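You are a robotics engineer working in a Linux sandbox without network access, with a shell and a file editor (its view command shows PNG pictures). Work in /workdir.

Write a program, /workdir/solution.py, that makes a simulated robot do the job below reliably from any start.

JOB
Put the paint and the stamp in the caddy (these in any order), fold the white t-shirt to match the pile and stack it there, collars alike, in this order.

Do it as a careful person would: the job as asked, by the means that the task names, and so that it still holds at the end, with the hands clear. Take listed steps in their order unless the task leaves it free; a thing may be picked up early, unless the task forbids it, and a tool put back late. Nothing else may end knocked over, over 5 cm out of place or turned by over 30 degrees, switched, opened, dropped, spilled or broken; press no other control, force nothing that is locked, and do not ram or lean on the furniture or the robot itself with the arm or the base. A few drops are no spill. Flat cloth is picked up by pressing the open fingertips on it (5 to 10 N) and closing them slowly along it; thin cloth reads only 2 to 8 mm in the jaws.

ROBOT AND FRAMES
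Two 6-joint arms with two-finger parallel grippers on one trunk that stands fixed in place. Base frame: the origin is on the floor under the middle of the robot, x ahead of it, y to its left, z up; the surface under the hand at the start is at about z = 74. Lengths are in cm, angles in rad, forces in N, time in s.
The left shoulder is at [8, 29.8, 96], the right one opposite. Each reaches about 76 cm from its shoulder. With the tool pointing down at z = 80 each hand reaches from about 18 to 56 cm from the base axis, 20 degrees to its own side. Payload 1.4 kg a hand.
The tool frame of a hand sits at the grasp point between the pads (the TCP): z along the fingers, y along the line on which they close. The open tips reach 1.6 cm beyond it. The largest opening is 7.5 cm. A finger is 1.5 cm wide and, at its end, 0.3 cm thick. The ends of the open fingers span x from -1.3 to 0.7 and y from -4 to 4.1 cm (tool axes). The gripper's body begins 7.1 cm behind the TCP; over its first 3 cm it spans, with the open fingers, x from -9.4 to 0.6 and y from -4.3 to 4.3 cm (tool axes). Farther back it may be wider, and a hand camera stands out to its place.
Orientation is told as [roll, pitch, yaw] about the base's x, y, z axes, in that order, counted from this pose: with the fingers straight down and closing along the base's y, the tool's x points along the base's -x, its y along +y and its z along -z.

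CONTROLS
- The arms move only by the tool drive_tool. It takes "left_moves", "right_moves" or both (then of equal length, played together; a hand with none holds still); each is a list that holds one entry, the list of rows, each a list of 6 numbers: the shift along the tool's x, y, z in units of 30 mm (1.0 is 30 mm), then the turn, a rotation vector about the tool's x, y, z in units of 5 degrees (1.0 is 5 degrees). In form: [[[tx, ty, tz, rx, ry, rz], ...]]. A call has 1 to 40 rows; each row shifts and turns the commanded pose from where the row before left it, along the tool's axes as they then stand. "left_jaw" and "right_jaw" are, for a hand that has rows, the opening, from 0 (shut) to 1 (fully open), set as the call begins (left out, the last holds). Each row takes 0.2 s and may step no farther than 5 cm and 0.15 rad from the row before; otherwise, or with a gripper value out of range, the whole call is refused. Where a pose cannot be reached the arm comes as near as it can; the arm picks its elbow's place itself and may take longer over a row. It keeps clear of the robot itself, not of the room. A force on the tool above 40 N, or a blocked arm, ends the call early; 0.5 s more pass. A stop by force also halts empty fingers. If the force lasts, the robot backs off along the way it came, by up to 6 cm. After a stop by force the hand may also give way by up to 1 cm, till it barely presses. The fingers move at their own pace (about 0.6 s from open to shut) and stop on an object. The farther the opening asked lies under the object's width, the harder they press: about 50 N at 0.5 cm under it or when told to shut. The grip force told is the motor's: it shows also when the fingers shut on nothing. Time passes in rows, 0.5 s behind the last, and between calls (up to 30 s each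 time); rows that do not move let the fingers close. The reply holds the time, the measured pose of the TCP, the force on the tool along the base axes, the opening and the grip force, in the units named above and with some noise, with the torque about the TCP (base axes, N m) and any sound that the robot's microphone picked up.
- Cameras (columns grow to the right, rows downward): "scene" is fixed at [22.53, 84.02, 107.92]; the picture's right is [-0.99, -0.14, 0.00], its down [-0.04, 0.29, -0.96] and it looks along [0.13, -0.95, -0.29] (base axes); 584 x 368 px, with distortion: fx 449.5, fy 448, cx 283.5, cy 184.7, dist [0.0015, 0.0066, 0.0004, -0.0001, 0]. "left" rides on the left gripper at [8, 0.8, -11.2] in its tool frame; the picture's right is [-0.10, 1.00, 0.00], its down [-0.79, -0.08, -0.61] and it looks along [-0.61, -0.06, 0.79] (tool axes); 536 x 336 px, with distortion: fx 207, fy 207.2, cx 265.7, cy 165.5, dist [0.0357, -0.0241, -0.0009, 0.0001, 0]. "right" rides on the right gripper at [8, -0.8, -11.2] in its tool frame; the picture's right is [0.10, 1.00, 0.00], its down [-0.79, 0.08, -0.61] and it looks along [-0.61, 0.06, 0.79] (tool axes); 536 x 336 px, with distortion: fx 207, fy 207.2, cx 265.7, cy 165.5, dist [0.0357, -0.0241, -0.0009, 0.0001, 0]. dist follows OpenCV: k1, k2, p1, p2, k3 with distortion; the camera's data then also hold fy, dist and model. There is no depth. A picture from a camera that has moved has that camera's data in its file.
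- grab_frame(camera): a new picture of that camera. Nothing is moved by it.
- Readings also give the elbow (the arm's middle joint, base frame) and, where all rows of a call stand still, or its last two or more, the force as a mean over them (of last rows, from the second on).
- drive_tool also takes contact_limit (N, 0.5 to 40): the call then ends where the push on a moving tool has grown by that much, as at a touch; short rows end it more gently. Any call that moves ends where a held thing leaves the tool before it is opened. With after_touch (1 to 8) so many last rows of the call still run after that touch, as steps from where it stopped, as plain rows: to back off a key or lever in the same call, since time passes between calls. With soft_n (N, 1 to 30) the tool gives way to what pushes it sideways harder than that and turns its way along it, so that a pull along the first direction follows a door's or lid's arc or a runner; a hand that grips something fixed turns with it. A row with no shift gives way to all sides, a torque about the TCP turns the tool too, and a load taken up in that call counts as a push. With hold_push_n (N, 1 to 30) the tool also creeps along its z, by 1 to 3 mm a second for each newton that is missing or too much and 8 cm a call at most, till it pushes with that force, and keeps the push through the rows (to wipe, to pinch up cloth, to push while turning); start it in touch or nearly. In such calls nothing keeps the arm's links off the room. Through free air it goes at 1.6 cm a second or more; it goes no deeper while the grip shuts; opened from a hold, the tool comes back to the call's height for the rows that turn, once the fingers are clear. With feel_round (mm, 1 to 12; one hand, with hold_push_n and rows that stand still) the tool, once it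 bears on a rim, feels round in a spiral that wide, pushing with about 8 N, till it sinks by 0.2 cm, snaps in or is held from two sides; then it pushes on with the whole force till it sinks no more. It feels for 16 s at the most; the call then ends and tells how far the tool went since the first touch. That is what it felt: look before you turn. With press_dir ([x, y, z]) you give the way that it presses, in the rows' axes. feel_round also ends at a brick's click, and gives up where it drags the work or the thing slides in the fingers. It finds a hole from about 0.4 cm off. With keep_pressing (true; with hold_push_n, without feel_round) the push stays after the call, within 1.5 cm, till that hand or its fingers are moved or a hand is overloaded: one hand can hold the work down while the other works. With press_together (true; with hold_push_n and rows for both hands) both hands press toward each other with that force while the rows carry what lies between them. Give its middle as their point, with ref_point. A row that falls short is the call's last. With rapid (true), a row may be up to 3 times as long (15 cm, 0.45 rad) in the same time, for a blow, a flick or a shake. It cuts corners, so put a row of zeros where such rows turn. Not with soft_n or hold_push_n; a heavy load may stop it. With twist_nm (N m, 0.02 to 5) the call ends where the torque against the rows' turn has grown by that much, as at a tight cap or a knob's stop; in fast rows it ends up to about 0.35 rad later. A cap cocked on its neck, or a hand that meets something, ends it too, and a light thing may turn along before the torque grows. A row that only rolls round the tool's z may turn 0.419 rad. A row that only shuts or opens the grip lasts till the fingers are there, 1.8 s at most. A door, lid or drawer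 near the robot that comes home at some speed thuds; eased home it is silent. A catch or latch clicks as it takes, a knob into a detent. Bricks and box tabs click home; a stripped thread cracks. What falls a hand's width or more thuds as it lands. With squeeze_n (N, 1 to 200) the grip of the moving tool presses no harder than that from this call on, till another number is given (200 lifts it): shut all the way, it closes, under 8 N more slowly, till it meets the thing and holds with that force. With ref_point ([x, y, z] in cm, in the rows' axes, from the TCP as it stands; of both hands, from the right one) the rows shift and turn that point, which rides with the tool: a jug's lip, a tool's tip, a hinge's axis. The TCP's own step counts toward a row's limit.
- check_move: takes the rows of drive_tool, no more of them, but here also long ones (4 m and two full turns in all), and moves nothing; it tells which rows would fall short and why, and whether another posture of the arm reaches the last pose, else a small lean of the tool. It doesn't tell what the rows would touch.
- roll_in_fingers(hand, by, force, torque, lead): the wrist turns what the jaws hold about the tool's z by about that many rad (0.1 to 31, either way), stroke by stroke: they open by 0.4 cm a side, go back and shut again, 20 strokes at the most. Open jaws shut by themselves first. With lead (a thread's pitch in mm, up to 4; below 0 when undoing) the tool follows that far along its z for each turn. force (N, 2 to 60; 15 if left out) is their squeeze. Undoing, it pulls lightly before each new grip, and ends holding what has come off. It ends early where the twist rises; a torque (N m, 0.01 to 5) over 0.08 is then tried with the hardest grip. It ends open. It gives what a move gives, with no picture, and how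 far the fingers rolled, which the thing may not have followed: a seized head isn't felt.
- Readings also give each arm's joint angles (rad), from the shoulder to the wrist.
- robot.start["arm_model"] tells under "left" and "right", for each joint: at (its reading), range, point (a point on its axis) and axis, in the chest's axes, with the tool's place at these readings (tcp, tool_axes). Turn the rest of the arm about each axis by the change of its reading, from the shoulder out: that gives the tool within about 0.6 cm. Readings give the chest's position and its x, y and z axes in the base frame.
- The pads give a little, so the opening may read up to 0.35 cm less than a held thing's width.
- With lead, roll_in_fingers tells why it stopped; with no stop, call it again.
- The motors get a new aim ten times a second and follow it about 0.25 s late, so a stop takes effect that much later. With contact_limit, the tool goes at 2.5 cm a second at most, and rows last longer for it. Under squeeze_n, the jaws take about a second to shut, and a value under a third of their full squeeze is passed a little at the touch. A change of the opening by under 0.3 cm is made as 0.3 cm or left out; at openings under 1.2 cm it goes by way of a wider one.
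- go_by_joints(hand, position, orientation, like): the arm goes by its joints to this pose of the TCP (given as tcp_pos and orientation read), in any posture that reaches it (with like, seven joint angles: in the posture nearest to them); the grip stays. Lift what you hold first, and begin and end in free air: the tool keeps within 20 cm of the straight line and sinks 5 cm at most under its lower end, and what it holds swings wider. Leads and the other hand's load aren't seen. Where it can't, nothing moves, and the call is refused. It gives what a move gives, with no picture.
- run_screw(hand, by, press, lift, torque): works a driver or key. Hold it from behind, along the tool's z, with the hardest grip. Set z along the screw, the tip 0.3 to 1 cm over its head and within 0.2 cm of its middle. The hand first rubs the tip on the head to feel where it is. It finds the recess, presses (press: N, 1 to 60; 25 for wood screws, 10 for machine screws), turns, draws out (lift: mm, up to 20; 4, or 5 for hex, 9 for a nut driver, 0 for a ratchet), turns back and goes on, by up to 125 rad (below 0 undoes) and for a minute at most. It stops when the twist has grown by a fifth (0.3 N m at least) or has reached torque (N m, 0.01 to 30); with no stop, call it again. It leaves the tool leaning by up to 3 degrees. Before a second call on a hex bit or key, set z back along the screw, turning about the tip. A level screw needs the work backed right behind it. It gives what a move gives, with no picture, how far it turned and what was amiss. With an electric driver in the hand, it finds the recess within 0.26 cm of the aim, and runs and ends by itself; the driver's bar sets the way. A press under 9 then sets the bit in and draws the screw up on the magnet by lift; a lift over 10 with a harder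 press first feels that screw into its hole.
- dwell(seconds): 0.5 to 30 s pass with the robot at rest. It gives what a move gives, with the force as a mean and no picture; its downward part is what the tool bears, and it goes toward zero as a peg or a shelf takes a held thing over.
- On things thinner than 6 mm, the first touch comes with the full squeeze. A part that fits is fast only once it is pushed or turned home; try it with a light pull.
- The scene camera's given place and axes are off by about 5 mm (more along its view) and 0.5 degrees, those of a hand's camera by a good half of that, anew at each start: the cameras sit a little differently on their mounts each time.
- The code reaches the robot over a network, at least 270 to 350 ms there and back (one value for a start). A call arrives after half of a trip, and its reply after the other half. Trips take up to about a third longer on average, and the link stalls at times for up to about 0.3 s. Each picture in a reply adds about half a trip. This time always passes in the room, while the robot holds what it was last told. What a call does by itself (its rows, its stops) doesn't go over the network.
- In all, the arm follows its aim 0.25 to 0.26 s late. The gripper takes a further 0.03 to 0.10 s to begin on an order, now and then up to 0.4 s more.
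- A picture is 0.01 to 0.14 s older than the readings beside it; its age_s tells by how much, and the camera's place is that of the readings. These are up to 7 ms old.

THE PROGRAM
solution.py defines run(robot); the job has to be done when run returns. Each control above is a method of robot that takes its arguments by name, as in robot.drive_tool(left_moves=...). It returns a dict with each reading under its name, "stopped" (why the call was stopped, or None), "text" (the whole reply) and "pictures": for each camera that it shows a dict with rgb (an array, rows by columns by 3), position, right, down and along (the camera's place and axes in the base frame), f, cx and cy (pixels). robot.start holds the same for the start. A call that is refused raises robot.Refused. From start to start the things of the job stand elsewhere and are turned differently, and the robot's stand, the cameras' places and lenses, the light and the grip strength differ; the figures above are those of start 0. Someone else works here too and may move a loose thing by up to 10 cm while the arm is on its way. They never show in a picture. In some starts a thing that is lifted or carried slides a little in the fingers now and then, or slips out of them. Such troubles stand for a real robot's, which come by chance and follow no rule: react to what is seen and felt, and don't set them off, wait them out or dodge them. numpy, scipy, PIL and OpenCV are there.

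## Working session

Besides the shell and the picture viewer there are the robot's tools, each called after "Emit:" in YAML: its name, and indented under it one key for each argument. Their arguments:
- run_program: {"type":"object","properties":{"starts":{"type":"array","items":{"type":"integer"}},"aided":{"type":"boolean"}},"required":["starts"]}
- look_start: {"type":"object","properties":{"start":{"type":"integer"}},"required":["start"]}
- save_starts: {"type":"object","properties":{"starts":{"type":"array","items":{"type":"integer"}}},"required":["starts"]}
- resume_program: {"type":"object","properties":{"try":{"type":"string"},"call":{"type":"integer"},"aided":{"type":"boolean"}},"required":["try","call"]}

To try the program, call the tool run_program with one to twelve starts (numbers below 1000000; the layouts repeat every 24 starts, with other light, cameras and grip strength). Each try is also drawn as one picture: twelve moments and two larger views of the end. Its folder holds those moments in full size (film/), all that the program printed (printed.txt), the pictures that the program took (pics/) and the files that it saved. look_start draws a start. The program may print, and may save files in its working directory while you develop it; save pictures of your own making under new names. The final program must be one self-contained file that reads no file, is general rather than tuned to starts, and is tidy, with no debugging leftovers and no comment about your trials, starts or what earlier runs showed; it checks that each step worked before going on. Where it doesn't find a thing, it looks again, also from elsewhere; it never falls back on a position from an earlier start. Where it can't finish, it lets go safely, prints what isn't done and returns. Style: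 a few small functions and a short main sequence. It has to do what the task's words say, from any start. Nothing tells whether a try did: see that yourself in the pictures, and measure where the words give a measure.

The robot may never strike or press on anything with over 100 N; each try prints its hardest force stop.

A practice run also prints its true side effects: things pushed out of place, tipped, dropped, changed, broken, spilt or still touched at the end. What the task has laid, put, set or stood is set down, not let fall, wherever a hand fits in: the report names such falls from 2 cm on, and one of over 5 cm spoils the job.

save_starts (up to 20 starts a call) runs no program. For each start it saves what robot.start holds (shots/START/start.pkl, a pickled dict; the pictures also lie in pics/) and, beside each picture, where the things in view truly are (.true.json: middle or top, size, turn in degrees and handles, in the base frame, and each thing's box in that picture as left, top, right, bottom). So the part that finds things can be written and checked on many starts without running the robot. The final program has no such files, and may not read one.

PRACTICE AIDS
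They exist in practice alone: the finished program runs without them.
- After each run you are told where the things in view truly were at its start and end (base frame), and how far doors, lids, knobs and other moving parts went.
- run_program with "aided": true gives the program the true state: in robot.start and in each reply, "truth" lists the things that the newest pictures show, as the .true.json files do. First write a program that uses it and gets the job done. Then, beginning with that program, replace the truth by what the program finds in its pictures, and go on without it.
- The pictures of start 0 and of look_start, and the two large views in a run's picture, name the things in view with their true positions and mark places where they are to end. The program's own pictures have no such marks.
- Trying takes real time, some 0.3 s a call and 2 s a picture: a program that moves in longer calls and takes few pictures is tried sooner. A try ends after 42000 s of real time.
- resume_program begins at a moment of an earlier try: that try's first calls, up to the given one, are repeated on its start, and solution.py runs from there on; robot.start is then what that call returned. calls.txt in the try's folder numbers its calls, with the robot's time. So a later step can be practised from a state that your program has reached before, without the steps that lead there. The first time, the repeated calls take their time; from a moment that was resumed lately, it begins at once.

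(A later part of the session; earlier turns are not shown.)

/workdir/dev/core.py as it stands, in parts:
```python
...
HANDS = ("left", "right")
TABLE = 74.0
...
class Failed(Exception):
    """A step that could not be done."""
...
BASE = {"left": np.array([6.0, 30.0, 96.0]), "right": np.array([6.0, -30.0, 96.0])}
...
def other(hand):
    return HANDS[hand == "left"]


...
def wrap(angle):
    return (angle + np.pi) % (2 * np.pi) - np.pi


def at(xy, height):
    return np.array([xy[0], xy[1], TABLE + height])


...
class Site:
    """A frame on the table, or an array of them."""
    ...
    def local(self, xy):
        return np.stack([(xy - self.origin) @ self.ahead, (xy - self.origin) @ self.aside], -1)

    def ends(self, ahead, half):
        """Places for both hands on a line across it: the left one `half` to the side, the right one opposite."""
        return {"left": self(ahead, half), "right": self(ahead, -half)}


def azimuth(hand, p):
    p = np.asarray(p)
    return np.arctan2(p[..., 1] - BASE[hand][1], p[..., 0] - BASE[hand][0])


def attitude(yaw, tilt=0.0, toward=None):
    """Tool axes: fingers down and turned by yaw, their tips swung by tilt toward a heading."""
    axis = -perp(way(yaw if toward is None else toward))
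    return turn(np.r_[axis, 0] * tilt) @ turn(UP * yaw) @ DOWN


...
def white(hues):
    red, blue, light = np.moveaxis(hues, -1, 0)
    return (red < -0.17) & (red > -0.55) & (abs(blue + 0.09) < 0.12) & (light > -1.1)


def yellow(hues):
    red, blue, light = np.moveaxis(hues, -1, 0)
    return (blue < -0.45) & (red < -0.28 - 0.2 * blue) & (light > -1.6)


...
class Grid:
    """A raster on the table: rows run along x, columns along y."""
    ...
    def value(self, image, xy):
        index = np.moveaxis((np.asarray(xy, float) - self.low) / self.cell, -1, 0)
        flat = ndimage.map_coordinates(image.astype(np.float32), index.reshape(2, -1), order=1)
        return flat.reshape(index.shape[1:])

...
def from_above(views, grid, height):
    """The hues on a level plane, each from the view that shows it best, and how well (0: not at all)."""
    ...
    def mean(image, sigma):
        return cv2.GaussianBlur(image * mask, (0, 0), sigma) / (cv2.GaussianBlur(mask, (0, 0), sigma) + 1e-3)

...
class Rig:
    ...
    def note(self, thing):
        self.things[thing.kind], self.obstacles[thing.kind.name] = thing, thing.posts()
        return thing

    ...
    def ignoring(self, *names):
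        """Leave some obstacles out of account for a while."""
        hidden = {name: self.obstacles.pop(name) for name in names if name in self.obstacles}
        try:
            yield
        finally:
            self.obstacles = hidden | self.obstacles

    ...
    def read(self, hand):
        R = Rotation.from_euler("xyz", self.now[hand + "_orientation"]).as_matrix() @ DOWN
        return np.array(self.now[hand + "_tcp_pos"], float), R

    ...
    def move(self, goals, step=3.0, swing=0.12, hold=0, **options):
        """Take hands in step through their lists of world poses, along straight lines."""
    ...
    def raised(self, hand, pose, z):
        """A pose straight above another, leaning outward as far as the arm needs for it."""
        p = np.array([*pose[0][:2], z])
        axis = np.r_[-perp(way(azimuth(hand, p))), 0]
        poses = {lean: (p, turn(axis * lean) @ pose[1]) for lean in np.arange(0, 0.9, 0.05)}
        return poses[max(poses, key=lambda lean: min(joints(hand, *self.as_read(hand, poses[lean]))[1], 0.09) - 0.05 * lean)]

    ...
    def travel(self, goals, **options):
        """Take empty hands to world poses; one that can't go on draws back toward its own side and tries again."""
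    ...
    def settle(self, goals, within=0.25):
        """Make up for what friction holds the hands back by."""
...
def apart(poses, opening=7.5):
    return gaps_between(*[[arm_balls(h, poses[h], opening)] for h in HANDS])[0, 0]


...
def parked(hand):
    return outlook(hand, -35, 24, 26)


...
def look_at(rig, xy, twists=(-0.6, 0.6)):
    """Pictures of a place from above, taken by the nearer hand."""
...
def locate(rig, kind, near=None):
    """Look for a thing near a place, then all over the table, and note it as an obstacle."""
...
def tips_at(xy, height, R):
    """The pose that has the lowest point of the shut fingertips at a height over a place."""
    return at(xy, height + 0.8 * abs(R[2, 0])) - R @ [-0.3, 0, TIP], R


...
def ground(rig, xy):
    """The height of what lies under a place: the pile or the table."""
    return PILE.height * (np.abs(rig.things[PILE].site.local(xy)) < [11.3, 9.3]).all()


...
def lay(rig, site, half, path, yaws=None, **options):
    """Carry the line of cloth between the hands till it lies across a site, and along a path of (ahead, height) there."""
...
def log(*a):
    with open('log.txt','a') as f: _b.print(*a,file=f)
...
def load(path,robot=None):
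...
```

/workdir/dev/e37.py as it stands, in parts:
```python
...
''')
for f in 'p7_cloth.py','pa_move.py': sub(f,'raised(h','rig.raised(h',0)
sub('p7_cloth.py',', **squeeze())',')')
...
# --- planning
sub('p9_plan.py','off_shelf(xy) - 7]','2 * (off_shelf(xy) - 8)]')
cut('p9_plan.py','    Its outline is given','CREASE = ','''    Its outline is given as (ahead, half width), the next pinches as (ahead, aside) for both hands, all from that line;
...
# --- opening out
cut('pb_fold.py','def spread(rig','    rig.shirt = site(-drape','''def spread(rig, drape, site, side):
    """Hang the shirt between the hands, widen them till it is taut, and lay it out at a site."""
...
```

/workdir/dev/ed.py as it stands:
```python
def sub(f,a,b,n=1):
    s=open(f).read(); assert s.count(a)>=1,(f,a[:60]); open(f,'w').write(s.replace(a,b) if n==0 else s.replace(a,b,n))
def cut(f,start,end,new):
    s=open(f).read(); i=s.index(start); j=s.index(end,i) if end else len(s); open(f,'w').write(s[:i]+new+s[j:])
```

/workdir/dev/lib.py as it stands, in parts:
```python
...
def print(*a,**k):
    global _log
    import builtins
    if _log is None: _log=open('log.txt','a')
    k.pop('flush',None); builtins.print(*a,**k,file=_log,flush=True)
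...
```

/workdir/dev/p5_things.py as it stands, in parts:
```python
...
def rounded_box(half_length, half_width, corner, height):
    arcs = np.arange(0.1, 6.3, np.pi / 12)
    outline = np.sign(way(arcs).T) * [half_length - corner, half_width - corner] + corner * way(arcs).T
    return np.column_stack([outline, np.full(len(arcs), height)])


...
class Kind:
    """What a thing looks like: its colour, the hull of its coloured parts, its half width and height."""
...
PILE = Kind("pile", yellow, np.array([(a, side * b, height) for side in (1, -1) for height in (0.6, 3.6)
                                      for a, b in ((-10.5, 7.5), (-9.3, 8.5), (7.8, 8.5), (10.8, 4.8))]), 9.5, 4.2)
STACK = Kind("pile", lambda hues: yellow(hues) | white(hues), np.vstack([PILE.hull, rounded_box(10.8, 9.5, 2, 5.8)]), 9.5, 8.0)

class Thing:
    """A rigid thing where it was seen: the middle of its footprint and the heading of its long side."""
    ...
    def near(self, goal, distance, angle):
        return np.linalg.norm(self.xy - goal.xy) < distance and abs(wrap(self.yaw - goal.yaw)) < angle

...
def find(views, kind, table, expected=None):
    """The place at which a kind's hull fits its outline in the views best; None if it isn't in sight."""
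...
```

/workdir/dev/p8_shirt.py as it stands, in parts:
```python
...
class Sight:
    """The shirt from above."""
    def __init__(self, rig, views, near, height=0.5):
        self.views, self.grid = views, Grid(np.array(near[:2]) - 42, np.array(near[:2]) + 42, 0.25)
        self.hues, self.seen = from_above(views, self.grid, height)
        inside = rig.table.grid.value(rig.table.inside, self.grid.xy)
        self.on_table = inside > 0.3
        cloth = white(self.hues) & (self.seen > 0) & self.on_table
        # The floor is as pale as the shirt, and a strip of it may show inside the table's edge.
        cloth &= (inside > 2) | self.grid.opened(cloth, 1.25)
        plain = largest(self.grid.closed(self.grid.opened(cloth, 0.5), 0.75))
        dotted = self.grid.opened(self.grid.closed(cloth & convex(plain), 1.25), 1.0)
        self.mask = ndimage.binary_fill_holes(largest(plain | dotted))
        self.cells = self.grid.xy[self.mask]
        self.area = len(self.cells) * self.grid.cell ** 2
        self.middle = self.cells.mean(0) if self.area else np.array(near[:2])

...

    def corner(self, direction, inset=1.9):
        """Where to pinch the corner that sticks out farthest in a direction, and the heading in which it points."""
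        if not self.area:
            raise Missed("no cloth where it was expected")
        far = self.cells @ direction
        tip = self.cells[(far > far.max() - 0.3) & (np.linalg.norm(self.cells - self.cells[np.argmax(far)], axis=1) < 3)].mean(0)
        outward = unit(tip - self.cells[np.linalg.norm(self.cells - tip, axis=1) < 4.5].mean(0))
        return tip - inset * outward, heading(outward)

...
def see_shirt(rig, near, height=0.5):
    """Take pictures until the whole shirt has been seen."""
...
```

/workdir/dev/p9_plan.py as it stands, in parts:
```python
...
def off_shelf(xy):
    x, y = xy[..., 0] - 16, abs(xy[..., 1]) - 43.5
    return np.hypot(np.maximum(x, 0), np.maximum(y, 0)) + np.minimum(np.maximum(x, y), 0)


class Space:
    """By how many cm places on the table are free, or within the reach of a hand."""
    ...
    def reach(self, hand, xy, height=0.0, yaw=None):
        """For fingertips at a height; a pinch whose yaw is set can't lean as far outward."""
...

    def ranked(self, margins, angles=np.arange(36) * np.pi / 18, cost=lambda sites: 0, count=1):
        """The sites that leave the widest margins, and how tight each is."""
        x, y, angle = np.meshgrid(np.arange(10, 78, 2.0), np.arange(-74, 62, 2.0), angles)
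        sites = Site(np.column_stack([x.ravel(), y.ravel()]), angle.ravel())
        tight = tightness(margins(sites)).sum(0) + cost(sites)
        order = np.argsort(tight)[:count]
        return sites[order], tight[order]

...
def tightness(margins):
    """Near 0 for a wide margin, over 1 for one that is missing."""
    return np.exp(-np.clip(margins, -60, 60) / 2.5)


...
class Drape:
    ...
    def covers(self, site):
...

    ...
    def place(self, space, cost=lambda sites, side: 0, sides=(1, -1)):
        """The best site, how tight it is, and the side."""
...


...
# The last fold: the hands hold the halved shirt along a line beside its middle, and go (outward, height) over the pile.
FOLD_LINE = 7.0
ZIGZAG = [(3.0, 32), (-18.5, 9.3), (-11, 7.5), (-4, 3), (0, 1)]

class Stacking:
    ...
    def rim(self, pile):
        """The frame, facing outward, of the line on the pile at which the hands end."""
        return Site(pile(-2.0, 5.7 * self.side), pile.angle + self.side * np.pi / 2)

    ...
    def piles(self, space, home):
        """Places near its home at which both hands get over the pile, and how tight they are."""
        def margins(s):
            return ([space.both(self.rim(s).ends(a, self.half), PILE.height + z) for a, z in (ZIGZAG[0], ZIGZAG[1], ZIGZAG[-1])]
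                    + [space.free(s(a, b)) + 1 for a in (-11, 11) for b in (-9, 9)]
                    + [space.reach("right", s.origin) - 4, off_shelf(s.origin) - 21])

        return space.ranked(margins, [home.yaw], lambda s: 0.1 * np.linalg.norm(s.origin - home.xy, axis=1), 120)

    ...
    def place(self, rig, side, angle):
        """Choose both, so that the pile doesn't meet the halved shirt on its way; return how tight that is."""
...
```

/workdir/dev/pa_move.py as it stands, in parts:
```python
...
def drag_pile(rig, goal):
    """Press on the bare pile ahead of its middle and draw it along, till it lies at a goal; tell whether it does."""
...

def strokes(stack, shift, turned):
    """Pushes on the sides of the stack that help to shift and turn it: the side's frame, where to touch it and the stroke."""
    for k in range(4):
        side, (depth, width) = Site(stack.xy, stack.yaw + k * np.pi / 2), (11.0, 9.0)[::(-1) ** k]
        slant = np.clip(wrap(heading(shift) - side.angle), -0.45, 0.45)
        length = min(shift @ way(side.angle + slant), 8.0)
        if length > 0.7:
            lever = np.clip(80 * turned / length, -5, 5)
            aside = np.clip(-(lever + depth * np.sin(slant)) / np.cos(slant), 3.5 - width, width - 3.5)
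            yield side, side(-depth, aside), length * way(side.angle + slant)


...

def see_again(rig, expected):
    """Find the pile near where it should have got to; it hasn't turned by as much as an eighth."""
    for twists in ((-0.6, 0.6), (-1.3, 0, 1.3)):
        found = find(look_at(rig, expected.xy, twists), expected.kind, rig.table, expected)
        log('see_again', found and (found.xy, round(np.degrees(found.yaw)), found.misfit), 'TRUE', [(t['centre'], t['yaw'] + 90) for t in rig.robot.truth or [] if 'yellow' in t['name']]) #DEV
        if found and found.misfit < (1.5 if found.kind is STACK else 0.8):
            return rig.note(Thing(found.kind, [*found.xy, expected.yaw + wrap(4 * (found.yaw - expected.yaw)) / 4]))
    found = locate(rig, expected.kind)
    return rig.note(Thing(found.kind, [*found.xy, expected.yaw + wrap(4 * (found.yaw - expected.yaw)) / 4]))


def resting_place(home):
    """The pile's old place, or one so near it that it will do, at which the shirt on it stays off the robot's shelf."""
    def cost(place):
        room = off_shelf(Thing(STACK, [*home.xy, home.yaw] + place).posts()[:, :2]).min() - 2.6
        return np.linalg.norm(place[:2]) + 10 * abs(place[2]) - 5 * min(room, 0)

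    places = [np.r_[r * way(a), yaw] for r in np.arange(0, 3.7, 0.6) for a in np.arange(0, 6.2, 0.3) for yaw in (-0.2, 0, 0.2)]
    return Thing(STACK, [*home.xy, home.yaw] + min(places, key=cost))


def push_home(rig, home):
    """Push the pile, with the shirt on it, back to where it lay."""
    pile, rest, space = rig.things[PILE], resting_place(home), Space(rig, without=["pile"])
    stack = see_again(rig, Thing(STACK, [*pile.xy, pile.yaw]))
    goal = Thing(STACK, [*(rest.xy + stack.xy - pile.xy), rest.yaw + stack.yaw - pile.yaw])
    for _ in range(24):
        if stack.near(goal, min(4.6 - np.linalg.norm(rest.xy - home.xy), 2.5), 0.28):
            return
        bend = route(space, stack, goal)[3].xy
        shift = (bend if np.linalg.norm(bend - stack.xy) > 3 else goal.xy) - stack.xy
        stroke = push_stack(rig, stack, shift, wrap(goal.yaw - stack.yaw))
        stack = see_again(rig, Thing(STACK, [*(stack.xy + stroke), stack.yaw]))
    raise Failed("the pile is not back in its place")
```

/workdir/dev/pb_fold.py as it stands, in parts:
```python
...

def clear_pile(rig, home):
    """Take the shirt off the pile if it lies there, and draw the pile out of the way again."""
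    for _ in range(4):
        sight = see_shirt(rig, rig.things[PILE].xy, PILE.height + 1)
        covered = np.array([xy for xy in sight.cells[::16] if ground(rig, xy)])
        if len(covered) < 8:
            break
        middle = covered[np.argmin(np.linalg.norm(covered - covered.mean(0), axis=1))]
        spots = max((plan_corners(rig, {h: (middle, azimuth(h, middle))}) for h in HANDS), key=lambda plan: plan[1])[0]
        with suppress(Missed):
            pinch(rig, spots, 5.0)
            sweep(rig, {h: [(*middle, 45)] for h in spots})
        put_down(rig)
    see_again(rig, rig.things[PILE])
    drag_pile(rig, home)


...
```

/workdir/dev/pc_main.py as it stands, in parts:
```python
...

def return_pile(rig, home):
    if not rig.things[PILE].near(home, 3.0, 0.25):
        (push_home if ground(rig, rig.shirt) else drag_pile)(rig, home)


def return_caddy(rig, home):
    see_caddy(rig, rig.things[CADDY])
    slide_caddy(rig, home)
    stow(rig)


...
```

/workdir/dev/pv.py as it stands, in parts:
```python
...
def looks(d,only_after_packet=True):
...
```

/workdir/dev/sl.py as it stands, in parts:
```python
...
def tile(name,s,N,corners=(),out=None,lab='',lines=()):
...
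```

```bash
cd /workdir/dev; cat > t65.py <<'E'
from pv import *
import cv2,sys,time
def face(views,site,reach,height=7.0,sig=6):
    grid=S.Grid((-reach,-reach),(reach,reach),0.25)
    grid.xy=site(grid.xy[...,:1],grid.xy[...,1:])
    hues,seen=S.from_above(views,grid,height)
    seen=np.dstack([seen>0]*2).astype('f4'); tint=hues[...,:2]
    return (tint-cv2.GaussianBlur(tint*seen,(0,0),sig)/(cv2.GaussianBlur(seen,(0,0),sig)+1e-3))*seen
def follow(views,f,exp,R,**k):
    fits=[]
    for yaw in exp[2]+np.arange(-0.6,0.61,0.03):
        site=S.Site(exp[:2],yaw); m=cv2.matchTemplate(face(views,site,R+9,**k),f,cv2.TM_CCORR)/ (f**2).sum()
        i=np.unravel_index(np.argmax(m),m.shape); fits.append((m[i],*site(*(np.array(i)*0.25-9)),yaw))
    return np.array(max(fits))
for d in sorted(sum([glob.glob('/workdir/runs/'+g) for g in sys.argv[1:]],[])):
    L=list(looks(d))
    if len(L)<2: continue
    rig,vs,_=S.load(sorted(glob.glob(d+'/k*.pkl'),key=lambda f:int(f.split('/k')[-1][:-4]))[-1]); p=rig.things[S.PILE]
    T0=L[0][2][0]; s0=S.Site(T0[:2],np.radians(T0[2])); off=s0.local(p.xy); dy=p.yaw-s0.angle
    out=[]
    for R,k in((8,{}),(10,{}),(8,dict(height=6.5))):
        f=face(vs,p.site,R,**k); E=[]; t0=time.time()
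        for _,views,T,est,n in L[:9]:
            s=S.Site(T[0,:2],np.radians(T[0,2])); true=np.r_[s(*off),s.angle+dy]
            r=follow(views,f,true+[2,-2,0.2],R,**k); E.append([r[0],*(r[1:3]-true[:2]),np.degrees(r[3]-true[2])])
        E=np.array(E); out.append(f'score {E[:,0].min():.2f}-{E[:,0].max():.2f} xy {np.linalg.norm(E[:,1:3],axis=1).max():.1f} last {np.round(E[-1,1:3],1)} yaw {abs(E[:,3]).max():.0f}')
    print(d[-12:],len(L),'pile err',np.round(p.xy-L[0][2][:,:2].mean(0),1),round(np.degrees(S.wrap(p.yaw-np.radians(L[0][2][:,2].mean())))),' | '.join(out),round((time.time()-t0)/len(E),2),flush=True)
E
python3 t65.py '039_*' 2>&1 | cut -c1-250
```

```text
039_start146 25 pile err [-1.  -0.3] 3 score 0.68-0.96 xy 0.4 last [0.2 0.2] yaw 1 | score 0.60-0.84 xy 0.3 last [0.2 0.2] yaw 1 | score 0.63-0.89 xy 0.5 last [0.5 0.1] yaw 2 0.36
039_start147 8 pile err [-0.8 -0.2] 1 score 0.84-0.98 xy 0.2 last [ 0.2 -0.1] yaw 1 | score 0.63-0.73 xy 0.2 last [ 0.2 -0.1] yaw 1 | score 0.74-0.92 xy 0.2 last [-0.1 -0. ] yaw 1 0.36
039_start149 10 pile err [-0.9 -0.2] 4 score 0.62-0.90 xy 0.5 last [-0.2 -0.3] yaw 1 | score 0.57-0.83 xy 0.5 last [ 0.3 -0.4] yaw 1 | score 0.61-0.84 xy 0.5 last [-0.2 -0.3] yaw 1 0.36
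039_start151 7 pile err [-0.9 -0.3] 0 score 0.78-0.92 xy 0.3 last [ 0.3 -0.1] yaw 1 | score 0.47-0.59 xy 0.3 last [0.2 0.1] yaw 1 | score 0.76-0.87 xy 0.3 last [0.1 0.1] yaw 1 0.37
039_start152 5 pile err [-0.8 -0.4] 2 score 0.88-0.95 xy 0.4 last [-0.   0.2] yaw 1 | score 0.58-0.61 xy 0.4 last [-0.   0.2] yaw 2 | score 0.76-0.85 xy 0.4 last [-0.   0.2] yaw 1 0.38
039_start153 6 pile err [-0.9 -0.2] 0 score 0.84-0.96 xy 0.4 last [0.4 0.2] yaw 1 | score 0.74-0.86 xy 0.4 last [0.4 0.2] yaw 1 | score 0.76-0.90 xy 0.4 last [0.4 0.2] yaw 2 0.38
039_start155 5 pile err [-0.8 -0.1] 0 score 0.55-0.77 xy 0.4 last [0.3 0.2] yaw 1 | score 0.39-0.54 xy 0.4 last [0.3 0.2] yaw 1 | score 0.55-0.68 xy 0.7 last [0.6 0.3] yaw 3 0.36
039_start156 28 pile err [-1.  -0.4] 1 score 0.09-0.60 xy 11.7 last [-0.5 -5.1] yaw 22 | score 0.05-0.50 xy 11.5 last [-0.3  0.5] yaw 44 | score 0.10-0.55 xy 11.6 last [-10.6  -4.1] yaw 18 0.36
039_start157 7 pile err [-1.1 -0.2] 0 score 0.71-0.80 xy 0.7 last [0.4 0.4] yaw 4 | score 0.59-0.63 xy 0.6 last [0.4 0.4] yaw 1 | score 0.68-0.81 xy 0.8 last [0.4 0.4] yaw 4 0.35
039_start162 27 pile err [-1.  -0.5] 0 score 0.52-1.03 xy 2.0 last [ 0. -0.] yaw 1 | score 0.27-0.52 xy 2.0 last [ 0. -0.] yaw 1 | score 0.45-0.95 xy 2.3 last [ 0. -0.] yaw 1 0.36
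039_start165 25 pile err [-1.  -0.5] -1 score 0.33-0.55 xy 0.7 last [0.7 0.1] yaw 13 | score 0.18-0.34 xy 0.7 last [ 0.6 -0.2] yaw 13 | score 0.31-0.52 xy 0.9 last [ 0.8 -0.4] yaw 15 0.35
039_start166 25 pile err [-1.  -0.2] 0 score 0.68-0.91 xy 0.3 last [-0.  -0.1] yaw 1 | score 0.48-0.64 xy 0.2 last [-0.  -0.1] yaw 1 | score 0.63-0.90 xy 0.3 last [ 0.3 -0.1] yaw 1 0.3
```

```bash
cd /workdir/dev; cat > t66.py <<'E'
from pv import *
T={146:[(48.6,-45.4,-60),(49.1,-44.9,-62)],147:[(5.5,-54.9,-158),(6.4,-55.2,-160)],149:[(6.5,-51.1,-128),(8.0,-51.3,-131)],151:[(18.8,-47.7,-149),(19.4,-48.4,-152)],152:[(45.2,-50.1,-105),(46.1,-50.1,-107)],156:[(38.3,-27.7,-110),(39.3,-27.4,-113)],162:[(46.9,-21.7,-106),(47.8,-21.6,-109)],165:[(9.7,-64.1,-127),(11.3,-64.2,-130)],166:[(15.2,-57.6,-129),(16.6,-57.8,-131)]}
for s,t in T.items():
    rig=S.load(f'/workdir/runs/039_start{s}/stowed.pkl')[0]; p=rig.homes[0]; t=np.mean(t,0)
    print(s,p.xy,np.round(p.xy-t[:2],1),round(np.degrees(S.wrap(p.yaw-np.radians(t[2]+90))),1),'caddy',rig.homes[1].xy)
E
python3 t66.py; grep -h "^TRUTH" ../runs/039_start147/log.txt | head -2 | cut -c1-200; sed -n 1,200p t45.py | head -30
```

```text
146 [ 47.88 -44.71] [-1.   0.4] 1.3 caddy [42.51 23.61]
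147 [  5.44 -55.84] [-0.5 -0.8] 5.4 caddy [61.28 -6.75]
149 [  6.26 -52.08] [-1.  -0.9] 1.0 caddy [ 50.56 -20.35]
151 [ 18.69 -48.28] [-0.4 -0.2] 1.0 caddy [ 65.98 -27.6 ]
152 [ 44.89 -50.41] [-0.8 -0.3] 2.2 caddy [50.51 14.19]
156 [ 37.77 -28.06] [-1.  -0.5] -0.6 caddy [42.5  38.55]
162 [ 47.01 -22.25] [-0.3 -0.6] -0.1 caddy [41.76 23.72]
165 [ 10.13 -63.51] [-0.4  0.6] -2.0 caddy [ 59.47 -25.88]
166 [ 15.44 -57.52] [-0.5  0.2] 4.9 caddy [42.16 -6.87]
TRUTH o151 [[26.4, -38.5, 74.3], [31.7, -41.6, 74.2], [27.5, -47.6, 74.1], [38.5, -31.8, 74.2]] [36.4, -43.6, 74.2] 0.22 80.5 area 340.875 {}
TRUTH o211 [[60.4, -39.7, 75.1], [39.6, -28.3, 74.2], [45.4, -1.9, 75.0], [54.9, -8.7, 76.7]] [59.2, -0.9, 76.7] 0.58 79.2 area 897.1875 {}
from core import *
import glob,sys
for f in sorted(sum([glob.glob('/workdir/runs/'+g+'/k*.pkl') for g in sys.argv[1:]],[])):
    rig,views,t=load(f); pile=rig.things[PILE].site
    c=np.array(t['corners'])[:,:2]; l=pile.local(c)
    print(f[-17:-4],'corners',l.ravel(),'sides',np.linalg.norm(c-np.roll(c,1,0),axis=1),'neck',pile.local(np.array(t['neck'][:2])),t['neck'][2],'centre',pile.local(np.array(t['centre'][:2])))
print(t)
```

```bash
cd /workdir/dev; cat ed.py; python3 - <<'E'
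from ed import *
s=open('pa_move.py').read()
s=s[:s.index('def strokes(')]
s+='''def see_again(rig, expected):
    """Find the bare pile near where it should have got to; it hasn't turned by as much as an eighth."""
    for twists in ((-0.6, 0.6), (-1.3, 0, 1.3)):
        found = find(look_at(rig, expected.xy, twists), PILE, rig.table, expected)
        log('see_again', found and (found.xy, round(np.degrees(found.yaw)), found.misfit), 'TRUE', [(t['centre'], t['yaw'] + 90) for t in rig.robot.truth or [] if 'yellow' in t['name']]) #DEV
        if found and found.misfit < 0.8:
            break
    else:
        found = locate(rig, PILE)
    rig.note(Thing(PILE, [*found.xy, expected.yaw + wrap(4 * (found.yaw - expected.yaw)) / 4]))


# ---------------------------------------------------------------- pushing the pile back with the shirt on it

# The way that each push goes, counted from the collar; how far it passes beside the middle; its length.
BEARING, LEVER, STROKE = np.transpose(list(product(np.arange(4) * np.pi / 2, np.linspace(-4, 4, 5), (1.5, 3, 5, 8))))


def pushed(stacks):
    """For each of some stacks and each push: where the fingers touch, facing the way they go, and where the stack gets to."""
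    bearing, lever, stroke = (np.tile(values, len(stacks.angle)) for values in (BEARING, LEVER, STROKE))
    before = stacks[np.arange(len(bearing)) // len(BEARING)]
    frames = Site(before.origin, before.angle + bearing)
    return (Site(frames(-10.2 - np.cos(2 * bearing)[:, None], lever[:, None]), frames.angle),
            Site(frames(stroke[:, None], -(0.07 * lever * stroke)[:, None]), before.angle - 0.014 * lever * stroke))


def misplacement(stacks, home):
    """Low while stacks lie as good as at their home, and steep beyond that."""
    off, turned = np.linalg.norm(stacks.origin - home.xy, axis=1), abs(wrap(stacks.angle - home.yaw))
    return 0.1 * off + 0.5 * turned + np.logaddexp(0, (off - 4.2) / 0.5) + np.logaddexp(0, (turned - 0.44) / 0.04)


def rubbing(space, stacks, outline):
    """By how much the outline of the shirt on stacks comes too near to the robot's shelf or to a thing."""
    points = np.array([stacks(*point) for point in outline])
    return 0.85 * np.maximum(0.8 - np.minimum(off_shelf(points), space.grid.value(space.clear, points) - 2).min(0), 0)


def rate_pushes(space, stacks, home, outline):
    """For each push on a stack, by how much the best series of pushes that begins with it is better than doing nothing."""
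    now = misplacement(stacks, home) + rubbing(space, stacks, outline)
    spent, firsts, best = np.zeros(1), None, np.full(len(STROKE), np.inf)
    for _ in range(12):
        touches, stacks = pushed(stacks)
        margins, left = space.push(touches), misplacement(stacks, home)
        spent = np.repeat(spent, len(STROKE)) + 0.2 + 0.005 * left + tightness(margins + 2)
        firsts = np.arange(len(STROKE)) if firsts is None else np.repeat(firsts, len(STROKE))
        order = np.flatnonzero(margins > 0)[np.argsort((spent + left)[margins > 0])]
        cells = np.round(np.column_stack([stacks.origin, 12 * stacks.angle])[order] / 1.2) @ [1e6, 1e3, 1]
        keep = order[np.sort(np.unique(cells, return_index=True)[1])[:600]]
        stacks, firsts = stacks[keep], firsts[keep]
        spent = spent[keep] + rubbing(space, stacks, outline)
        np.minimum.at(best, firsts, spent + left[keep])
    return now - best


def push_stack(rig, touch, stroke):
    """Push with shut fingertips low on the stack's side, the fingers leaning away from it; false if no hand can."""
    plans = []
    for hand, askew, lean in product(HANDS, np.linspace(-1.6, 1.6, 9), (0.3, 0.15, 0.0)):
        R = attitude(touch.angle + np.pi + askew, lean + 0.3 * abs(np.sin(askew)), touch.angle)
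        poses = [tips_at(touch(ahead, 0), 0.8, R) for ahead in (-3.8, -1.2, stroke - 0.3)]
        with rig.ignoring("pile"):
            room = min(rig.room(hand, pose, 0.0) for pose in poses[::2])
        plans.append((20 * min(room, 0.03) + min(room, 0.1) + 0.3 * lean - 0.02 * abs(askew), room, hand, poses))
    _, room, hand, (start, near, end) = max(plans, key=lambda plan: plan[0])
    log('push', round(room, 2), hand, touch.origin, round(np.degrees(touch.angle)), stroke, near[1][:, 2]) #DEV
    if room < 0:
        return False
    rig.travel({hand: rig.raised(hand, start, TABLE + 13), other(hand): parked(other(hand))}, jaws={hand: 0})
    rig.move({hand: [start]}, step=2.5)
    rig.settle({hand: start}, 0.4)
    rig.move({hand: [near, end]}, step=1.3)
    back = end[0] + start[0] - near[0], end[1]
    rig.move({hand: [back, rig.raised(hand, back, TABLE + 13)]})
    return True


def face_of(views, site, reach):
    """The pattern of colours on top of the stack, in a square round a site."""
    grid = Grid((-reach, -reach), (reach, reach), 0.25)
    grid.xy = site(grid.xy[..., :1], grid.xy[..., 1:])
    hues, seen = from_above(views, grid, PILE.height + 2.8)
    tint, seen = hues[..., :2], np.dstack([seen > 0] * 2).astype(np.float32)
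    return seen * (tint - cv2.GaussianBlur(tint * seen, (0, 0), 6) / (cv2.GaussianBlur(seen, (0, 0), 6) + 1e-3))


def follow(rig, face, expected):
    """Find the stack, by the pattern on its top, near the site where it should have got to."""
    for twists in ((-0.6, 0.6), (-1.3, 0, 1.3)):
        views, fits = look_at(rig, expected.origin, twists), []
        for site in [Site(expected.origin, expected.angle + turned) for turned in np.arange(-0.6, 0.61, 0.03)]:
            _, fit, _, index = cv2.minMaxLoc(cv2.matchTemplate(face_of(views, site, 20), face, cv2.TM_CCORR))
            fits.append((fit / (face ** 2).sum(), *site(index[1] / 4 - 12, index[0] / 4 - 12), site.angle))
        log('follow', np.round(max(fits), 2), 'expected', expected.origin, round(expected.angle, 2), 'TRUE', [(t['centre'], t['yaw'] + 90) for t in rig.robot.truth or [] if 'yellow' in t['name']]) #DEV
        if max(fits)[0] > 0.25:
            return rig.note(Thing(STACK, max(fits)[1:]))
    raise Failed("the stack was not found")


def push_home(rig, sight, home):
    """Push the pile, with the shirt that a sight shows on it, back to where it lay."""
    stack, space = rig.things[PILE], Space(rig, without=["pile"])
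    face, outline = face_of(sight.views, stack.site, 8), stack.site.local(sight.outline())
    for _ in range(24):
        stacks = Site([stack.xy], np.array([stack.yaw]))
        (touches, ends), gains = pushed(stacks), rate_pushes(space, stacks, home, outline)
        log('stack', stack.xy - home.xy, round(wrap(stack.yaw - home.yaw), 2), 'rubbing', rubbing(space, stacks, outline), 'gain', gains.max(), LEVER[np.argmax(gains)]) #DEV
        made = next((k for k in np.argsort(-gains)[:12] if gains[k] > 0 and push_stack(rig, touches[k], STROKE[k])), None)
        if made is None:
            break
        stack = follow(rig, face, ends[made])
    return stack.near(home, 4.6, 0.48)
'''
open('pa_move.py','w').write(s)
sub('p5_things.py','STACK = Kind("pile", lambda hues: yellow(hues) | white(hues), np.vstack([PILE.hull, rounded_box(10.8, 9.5, 2, 5.8)]), 9.5, 8.0)','STACK = Kind("pile", yellow, np.vstack([PILE.hull, rounded_box(10.8, 9.5, 2, 5.8)]), 9.5, 8.0)')
cut('pc_main.py','def return_pile','def return_caddy','''def return_pile(rig, home):
    sight = see_shirt(rig, rig.things[PILE].xy, PILE.height + 2)
    if not (push_home(rig, sight, home) if len(covering(rig, sight)) else drag_pile(rig, home)):
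        raise Failed("the pile is not back in its place")


''')
sub('pb_fold.py','''        sight = see_shirt(rig, rig.things[PILE].xy, PILE.height + 1)
        covered = np.array([xy for xy in sight.cells[::16] if ground(rig, xy)])
        if len(covered) < 8:
''','''        covered = covering(rig, see_shirt(rig, rig.things[PILE].xy, PILE.height + 1))
        if len(covered) < 8:
''')
sub('pb_fold.py','def clear_pile(','''def covering(rig, sight):
    """A place for each square cm of the pile that the shirt covers."""
    return np.array([xy for xy in sight.cells[::16] if ground(rig, xy)])


def clear_pile(''')
sub('pc_main.py','if len(covering(rig, sight)) else','if len(covering(rig, sight)) > 100 else')
sub('p8_shirt.py','''        self.views, self.grid = views, Grid(np.array(near[:2]) - 42, np.array(near[:2]) + 42, 0.25)
''','''        reach = 19 if height > PILE.height else 42
        self.views, self.grid = views, Grid(np.array(near[:2]) - reach, np.array(near[:2]) + reach, 0.25)
''')
sub('p8_shirt.py','''    def corner(self''','''    def outline(self):
        """Places all round the edge, about 2 cm apart."""
        return self.grid.place(cv2.findContours(self.mask.astype(np.uint8), cv2.RETR_EXTERNAL, cv2.CHAIN_APPROX_NONE)[0][0][::8, 0, ::-1])

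    def corner(self''')
sub('p9_plan.py','''    def ranked(self''','''    def push(self, touches):
        """For either hand that pushes along sites, with its fingers leaning back."""
        xy = touches.origin
        return np.max([np.minimum(self.reach(h, touches(-3, 0)), 53.5 + 10 * np.cos(touches.angle - azimuth(h, xy))
                                  - np.linalg.norm(xy - BASE[h][:2], axis=-1)) for h in HANDS], 0)

    def ranked(self''')
sub('p9_plan.py','''        """Places near its home at which both hands get over the pile, and how tight they are."""
        def margins(s):
            return (''','''        """Places near its home at which both hands get over the pile and can push it back, and how tight they are."""
        def margins(s):
            back = Site(s.origin, np.arctan2(*(home.xy - s.origin).T[::-1]))
            return (''')
sub('p9_plan.py','''off_shelf(s.origin) - 21])''','''off_shelf(s.origin) - 21]
                    + [np.maximum(space.push(Site(back(-10, 0), back.angle)) + 1, 8 - 2 * np.linalg.norm(s.origin - home.xy, axis=1))])''')
sub('p9_plan.py','FOLD_LINE = 7.0','FOLD_LINE = 7.4')
sub('p9_plan.py','[(3.0, 32), (-18.5, 9.3),','[(2.4, 32.3), (-19.1, 9.3),')
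sub('p9_plan.py','pile(-2.0, 5.7 * self.side)','pile(-2.0, 6.0 * self.side)')
E
./build.sh e_full.py; grep -n "STACK" p?_*.py | cut -c1-120
cat > t67.py <<'E'
from pv import *
import sys,time
S.log=lambda *a:None
rng=np.random.default_rng(0)
class Stop(Exception): pass
for d in sorted(sum([glob.glob('/workdir/runs/'+g) for g in sys.argv[1:]],[])):
    ks=sorted(glob.glob(d+'/k*.pkl'),key=lambda f:int(f.split('/k')[-1][:-4]))
    if not ks: continue
    rig,vs,_=S.load(ks[-1]); home=rig.homes[0]; p0=rig.things[S.PILE]; sight=S.Sight(rig,vs,p0.xy,S.PILE.height+2); outline=p0.site.local(sight.outline())
    rig.travel=rig.move=rig.settle=lambda *a,**k:True
    res=[]
    for trial in range(3):
        rig.note(p0); state=dict(n=0,last=p0,rub=0); space=S.Space(rig,without=['pile'])
        def follow(rig,face,e):
            L=np.linalg.norm(e.origin-state['last'].xy); state['n']+=1
            t=S.Thing(S.STACK,[*(e.origin+rng.normal(0,0.25+0.05*L,2)),e.angle+rng.normal(0,0.02+0.008*L)]); state['last']=t
            state['rub']=max(state['rub'],S.rubbing(space,S.Site([t.xy],np.array([t.yaw])),outline)[0]); return t
        S.follow=follow; t0=time.time(); ok=S.push_home(rig,sight,home); t=state['last']
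        res.append(f"{'ok' if ok else 'NO'} n{state['n']} off {np.linalg.norm(t.xy-home.xy):.1f} turn {S.wrap(t.yaw-home.yaw):.2f} gap {S.off_shelf(np.array([t.site(*p) for p in outline])).min():.1f} rub {state['rub']:.1f}")
    print(d[-3:],np.round(p0.xy),round(sight.area),' | '.join(res),round((time.time()-t0)/(state['n']+1),2),flush=True)
E
python3 t67.py '039_*' 2>&1 | cut -c1-250
```

```text
def sub(f,a,b,n=1):
    s=open(f).read(); assert s.count(a)>=1,(f,a[:60]); open(f,'w').write(s.replace(a,b) if n==0 else s.replace(a,b,n))
def cut(f,start,end,new):
    s=open(f).read(); i=s.index(start); j=s.index(end,i) if end else len(s); open(f,'w').write(s[:i]+new+s[j:])
p5_things.py:28:STACK = Kind("pile", yellow, np.vstack([PILE.hull, rounded_box(10.8, 9.5, 2, 5.8)]), 9.5, 8.0)
pa_move.py:189:            return rig.note(Thing(STACK, max(fits)[1:]))
146 [ 44. -18.] 365 ok n3 off 2.7 turn -0.19 gap 20.6 rub 0.0 | ok n4 off 0.4 turn 0.04 gap 19.2 rub 0.0 | ok n3 off 1.6 turn -0.23 gap 19.4 rub 0.0 0.31
147 [ 41. -41.] 356 ok n5 off 2.6 turn -0.17 gap 1.3 rub 0.0 | ok n6 off 2.4 turn -0.07 gap 0.9 rub 0.0 | ok n7 off 2.6 turn -0.11 gap 1.3 rub 0.3 0.32
149 [ 37. -18.] 378 ok n8 off 3.7 turn 0.29 gap 1.2 rub 0.0 | ok n8 off 4.2 turn 0.01 gap 0.7 rub 0.3 | ok n8 off 3.3 turn 0.11 gap -0.1 rub 0.7 0.33
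151 [ 39. -41.] 382 ok n5 off 3.3 turn -0.15 gap -1.2 rub 1.8 | ok n4 off 4.5 turn -0.08 gap -0.5 rub 1.1 | ok n3 off 4.2 turn -0.16 gap -0.5 rub 1.1 0.33
152 [ 39. -17.] 378 ok n4 off 0.6 turn 0.15 gap 16.8 rub 0.0 | ok n4 off 1.9 turn 0.11 gap 16.9 rub 0.0 | ok n4 off 1.8 turn 0.14 gap 18.2 rub 0.0 0.32
153 [ 39. -18.] 370 ok n5 off 2.7 turn 0.22 gap 20.0 rub 0.0 | ok n5 off 1.4 turn 0.08 gap 20.9 rub 0.0 | ok n4 off 1.2 turn -0.03 gap 19.3 rub 0.0 0.31
155 [ 39. -18.] 369 ok n4 off 1.8 turn 0.01 gap 17.5 rub 0.0 | ok n4 off 2.8 turn 0.01 gap 16.0 rub 0.0 | ok n4 off 0.8 turn -0.00 gap 17.9 rub 0.0 0.32
156 [ 59. -20.] 404 NO n0 off 22.6 turn 0.03 gap 31.3 rub 0.0 | NO n0 off 22.6 turn 0.03 gap 31.3 rub 0.0 | NO n0 off 22.6 turn 0.03 gap 31.3 rub 0.0 0.27
157 [ 40. -18.] 337 ok n5 off 1.1 turn -0.12 gap 5.3 rub 0.0 | ok n5 off 0.4 turn -0.06 gap 5.4 rub 0.0 | ok n5 off 1.4 turn -0.16 gap 6.0 rub 0.0 0.32
162 [ 51. -12.] 355 ok n8 off 2.6 turn 0.08 gap 21.4 rub 0.0 | ok n5 off 1.2 turn 0.07 gap 18.3 rub 0.0 | ok n8 off 3.6 turn -0.04 gap 21.7 rub 0.0 0.36
165 [ 55. -33.] 336 NO n0 off 54.0 turn 0.02 gap 24.2 rub 0.0 | NO n0 off 54.0 turn 0.02 gap 24.2 rub 0.0 | NO n0 off 54.0 turn 0.02 gap 24.2 rub 0.0 0.27
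166 [ 54. -31.] 380 NO n0 off 46.6 turn -0.08 gap 23.6 rub 0.0 | NO n0 off 46.6 turn -0.08 gap 23.6 rub 0.0 | NO n0 off 46.6 turn -0.08 gap 23.6 rub 0.0 0.28
```

```bash
cd /workdir/dev; ls; wc -l p?_*.py; ls ../runs | tail -20
```

```text
M0.pkl
M1.pkl
M17.pkl
M18.pkl
M19.pkl
M4.pkl
P0.pkl
P1.pkl
P17.pkl
P19.pkl
P4.pkl
__pycache__
ba.py
ba2.py
ba3.py
ba4.py
ba5.py
build.sh
caps.pkl
col.py
coll.pkl
coll2.pkl
core.py
crop.py
devtools.py
dry.py
dry2.py
e1.py
e10.py
e11.py
e12.py
e2.py
e20.py
e3.py
e37.py
e4.py
e5.py
e6.py
e7.py
e8.py
e9.py
e_full.py
each.py
ed.py
err.py
fake.py
gaps.npy
lay.py
layouts.pkl
lib.py
m0.png
m1.png
m2.png
m3.png
m4.png
m5.png
mm.py
mo.py
mont.py
mont2.py
old
p1_geom.py
p2_vision.py
p3_rig.py
p4_survey.py
p5_things.py
p6_stow.py
p7_cloth.py
p8_shirt.py
p9_plan.py
pa_move.py
packets.pkl
pb_fold.py
pc_main.py
plank.py
pushes.pkl
pv.py
q_shape.py
queue.json
rows.py
scenes.pkl
seq.sh
sheet.py
sl.py
states.pkl
t1.py
t10.py
t11.py
t12.py
t13.py
t14.py
t15.py
t16.py
t17.py
t18.py
t19.py
t2.py
t20.py
t21.py
t22.py
t23.py
t24.py
t25.py
t26.py
t27.py
t28.py
t29.py
t3.py
t30.py
t31.py
t32.py
t33.py
t34.py
t35.py
t36.py
t37.py
t38.py
t39.py
t4.py
t40.py
t41.py
t42.py
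t43.py
t44.py
t45.py
t46.py
t47.py
t48.py
t49.py
t5.py
t50.py
t51.py
t52.py
t53.py
t54.py
t55.py
t56.py
t57.py
t58.py
t59.py
t6.py
t60.py
t61.py
t62.py
t63.py
t64.py
t65.py
t66.py
t67.py
t7.py
t8.py
t9.py
tex.py
top.png
top.py
true_poses.pkl
v.png
v1.png
v2.png
x0_begin.py
x1_util.py
x2_fold.py
   144 p1_geom.py
   255 p2_vision.py
   264 p3_rig.py
    30 p4_survey.py
   158 p5_things.py
   154 p6_stow.py
   177 p7_cloth.py
   126 p8_shirt.py
   217 p9_plan.py
   205 pa_move.py
   334 pb_fold.py
    52 pc_main.py
  2116 total
038_start125
038_start127
038_start128
038_start129
038_start132
038_start133
038_start137
038_start142
039_start146
039_start147
039_start149
039_start151
039_start152
039_start153
039_start155
039_start156
039_start157
039_start162
039_start165
039_start166
```

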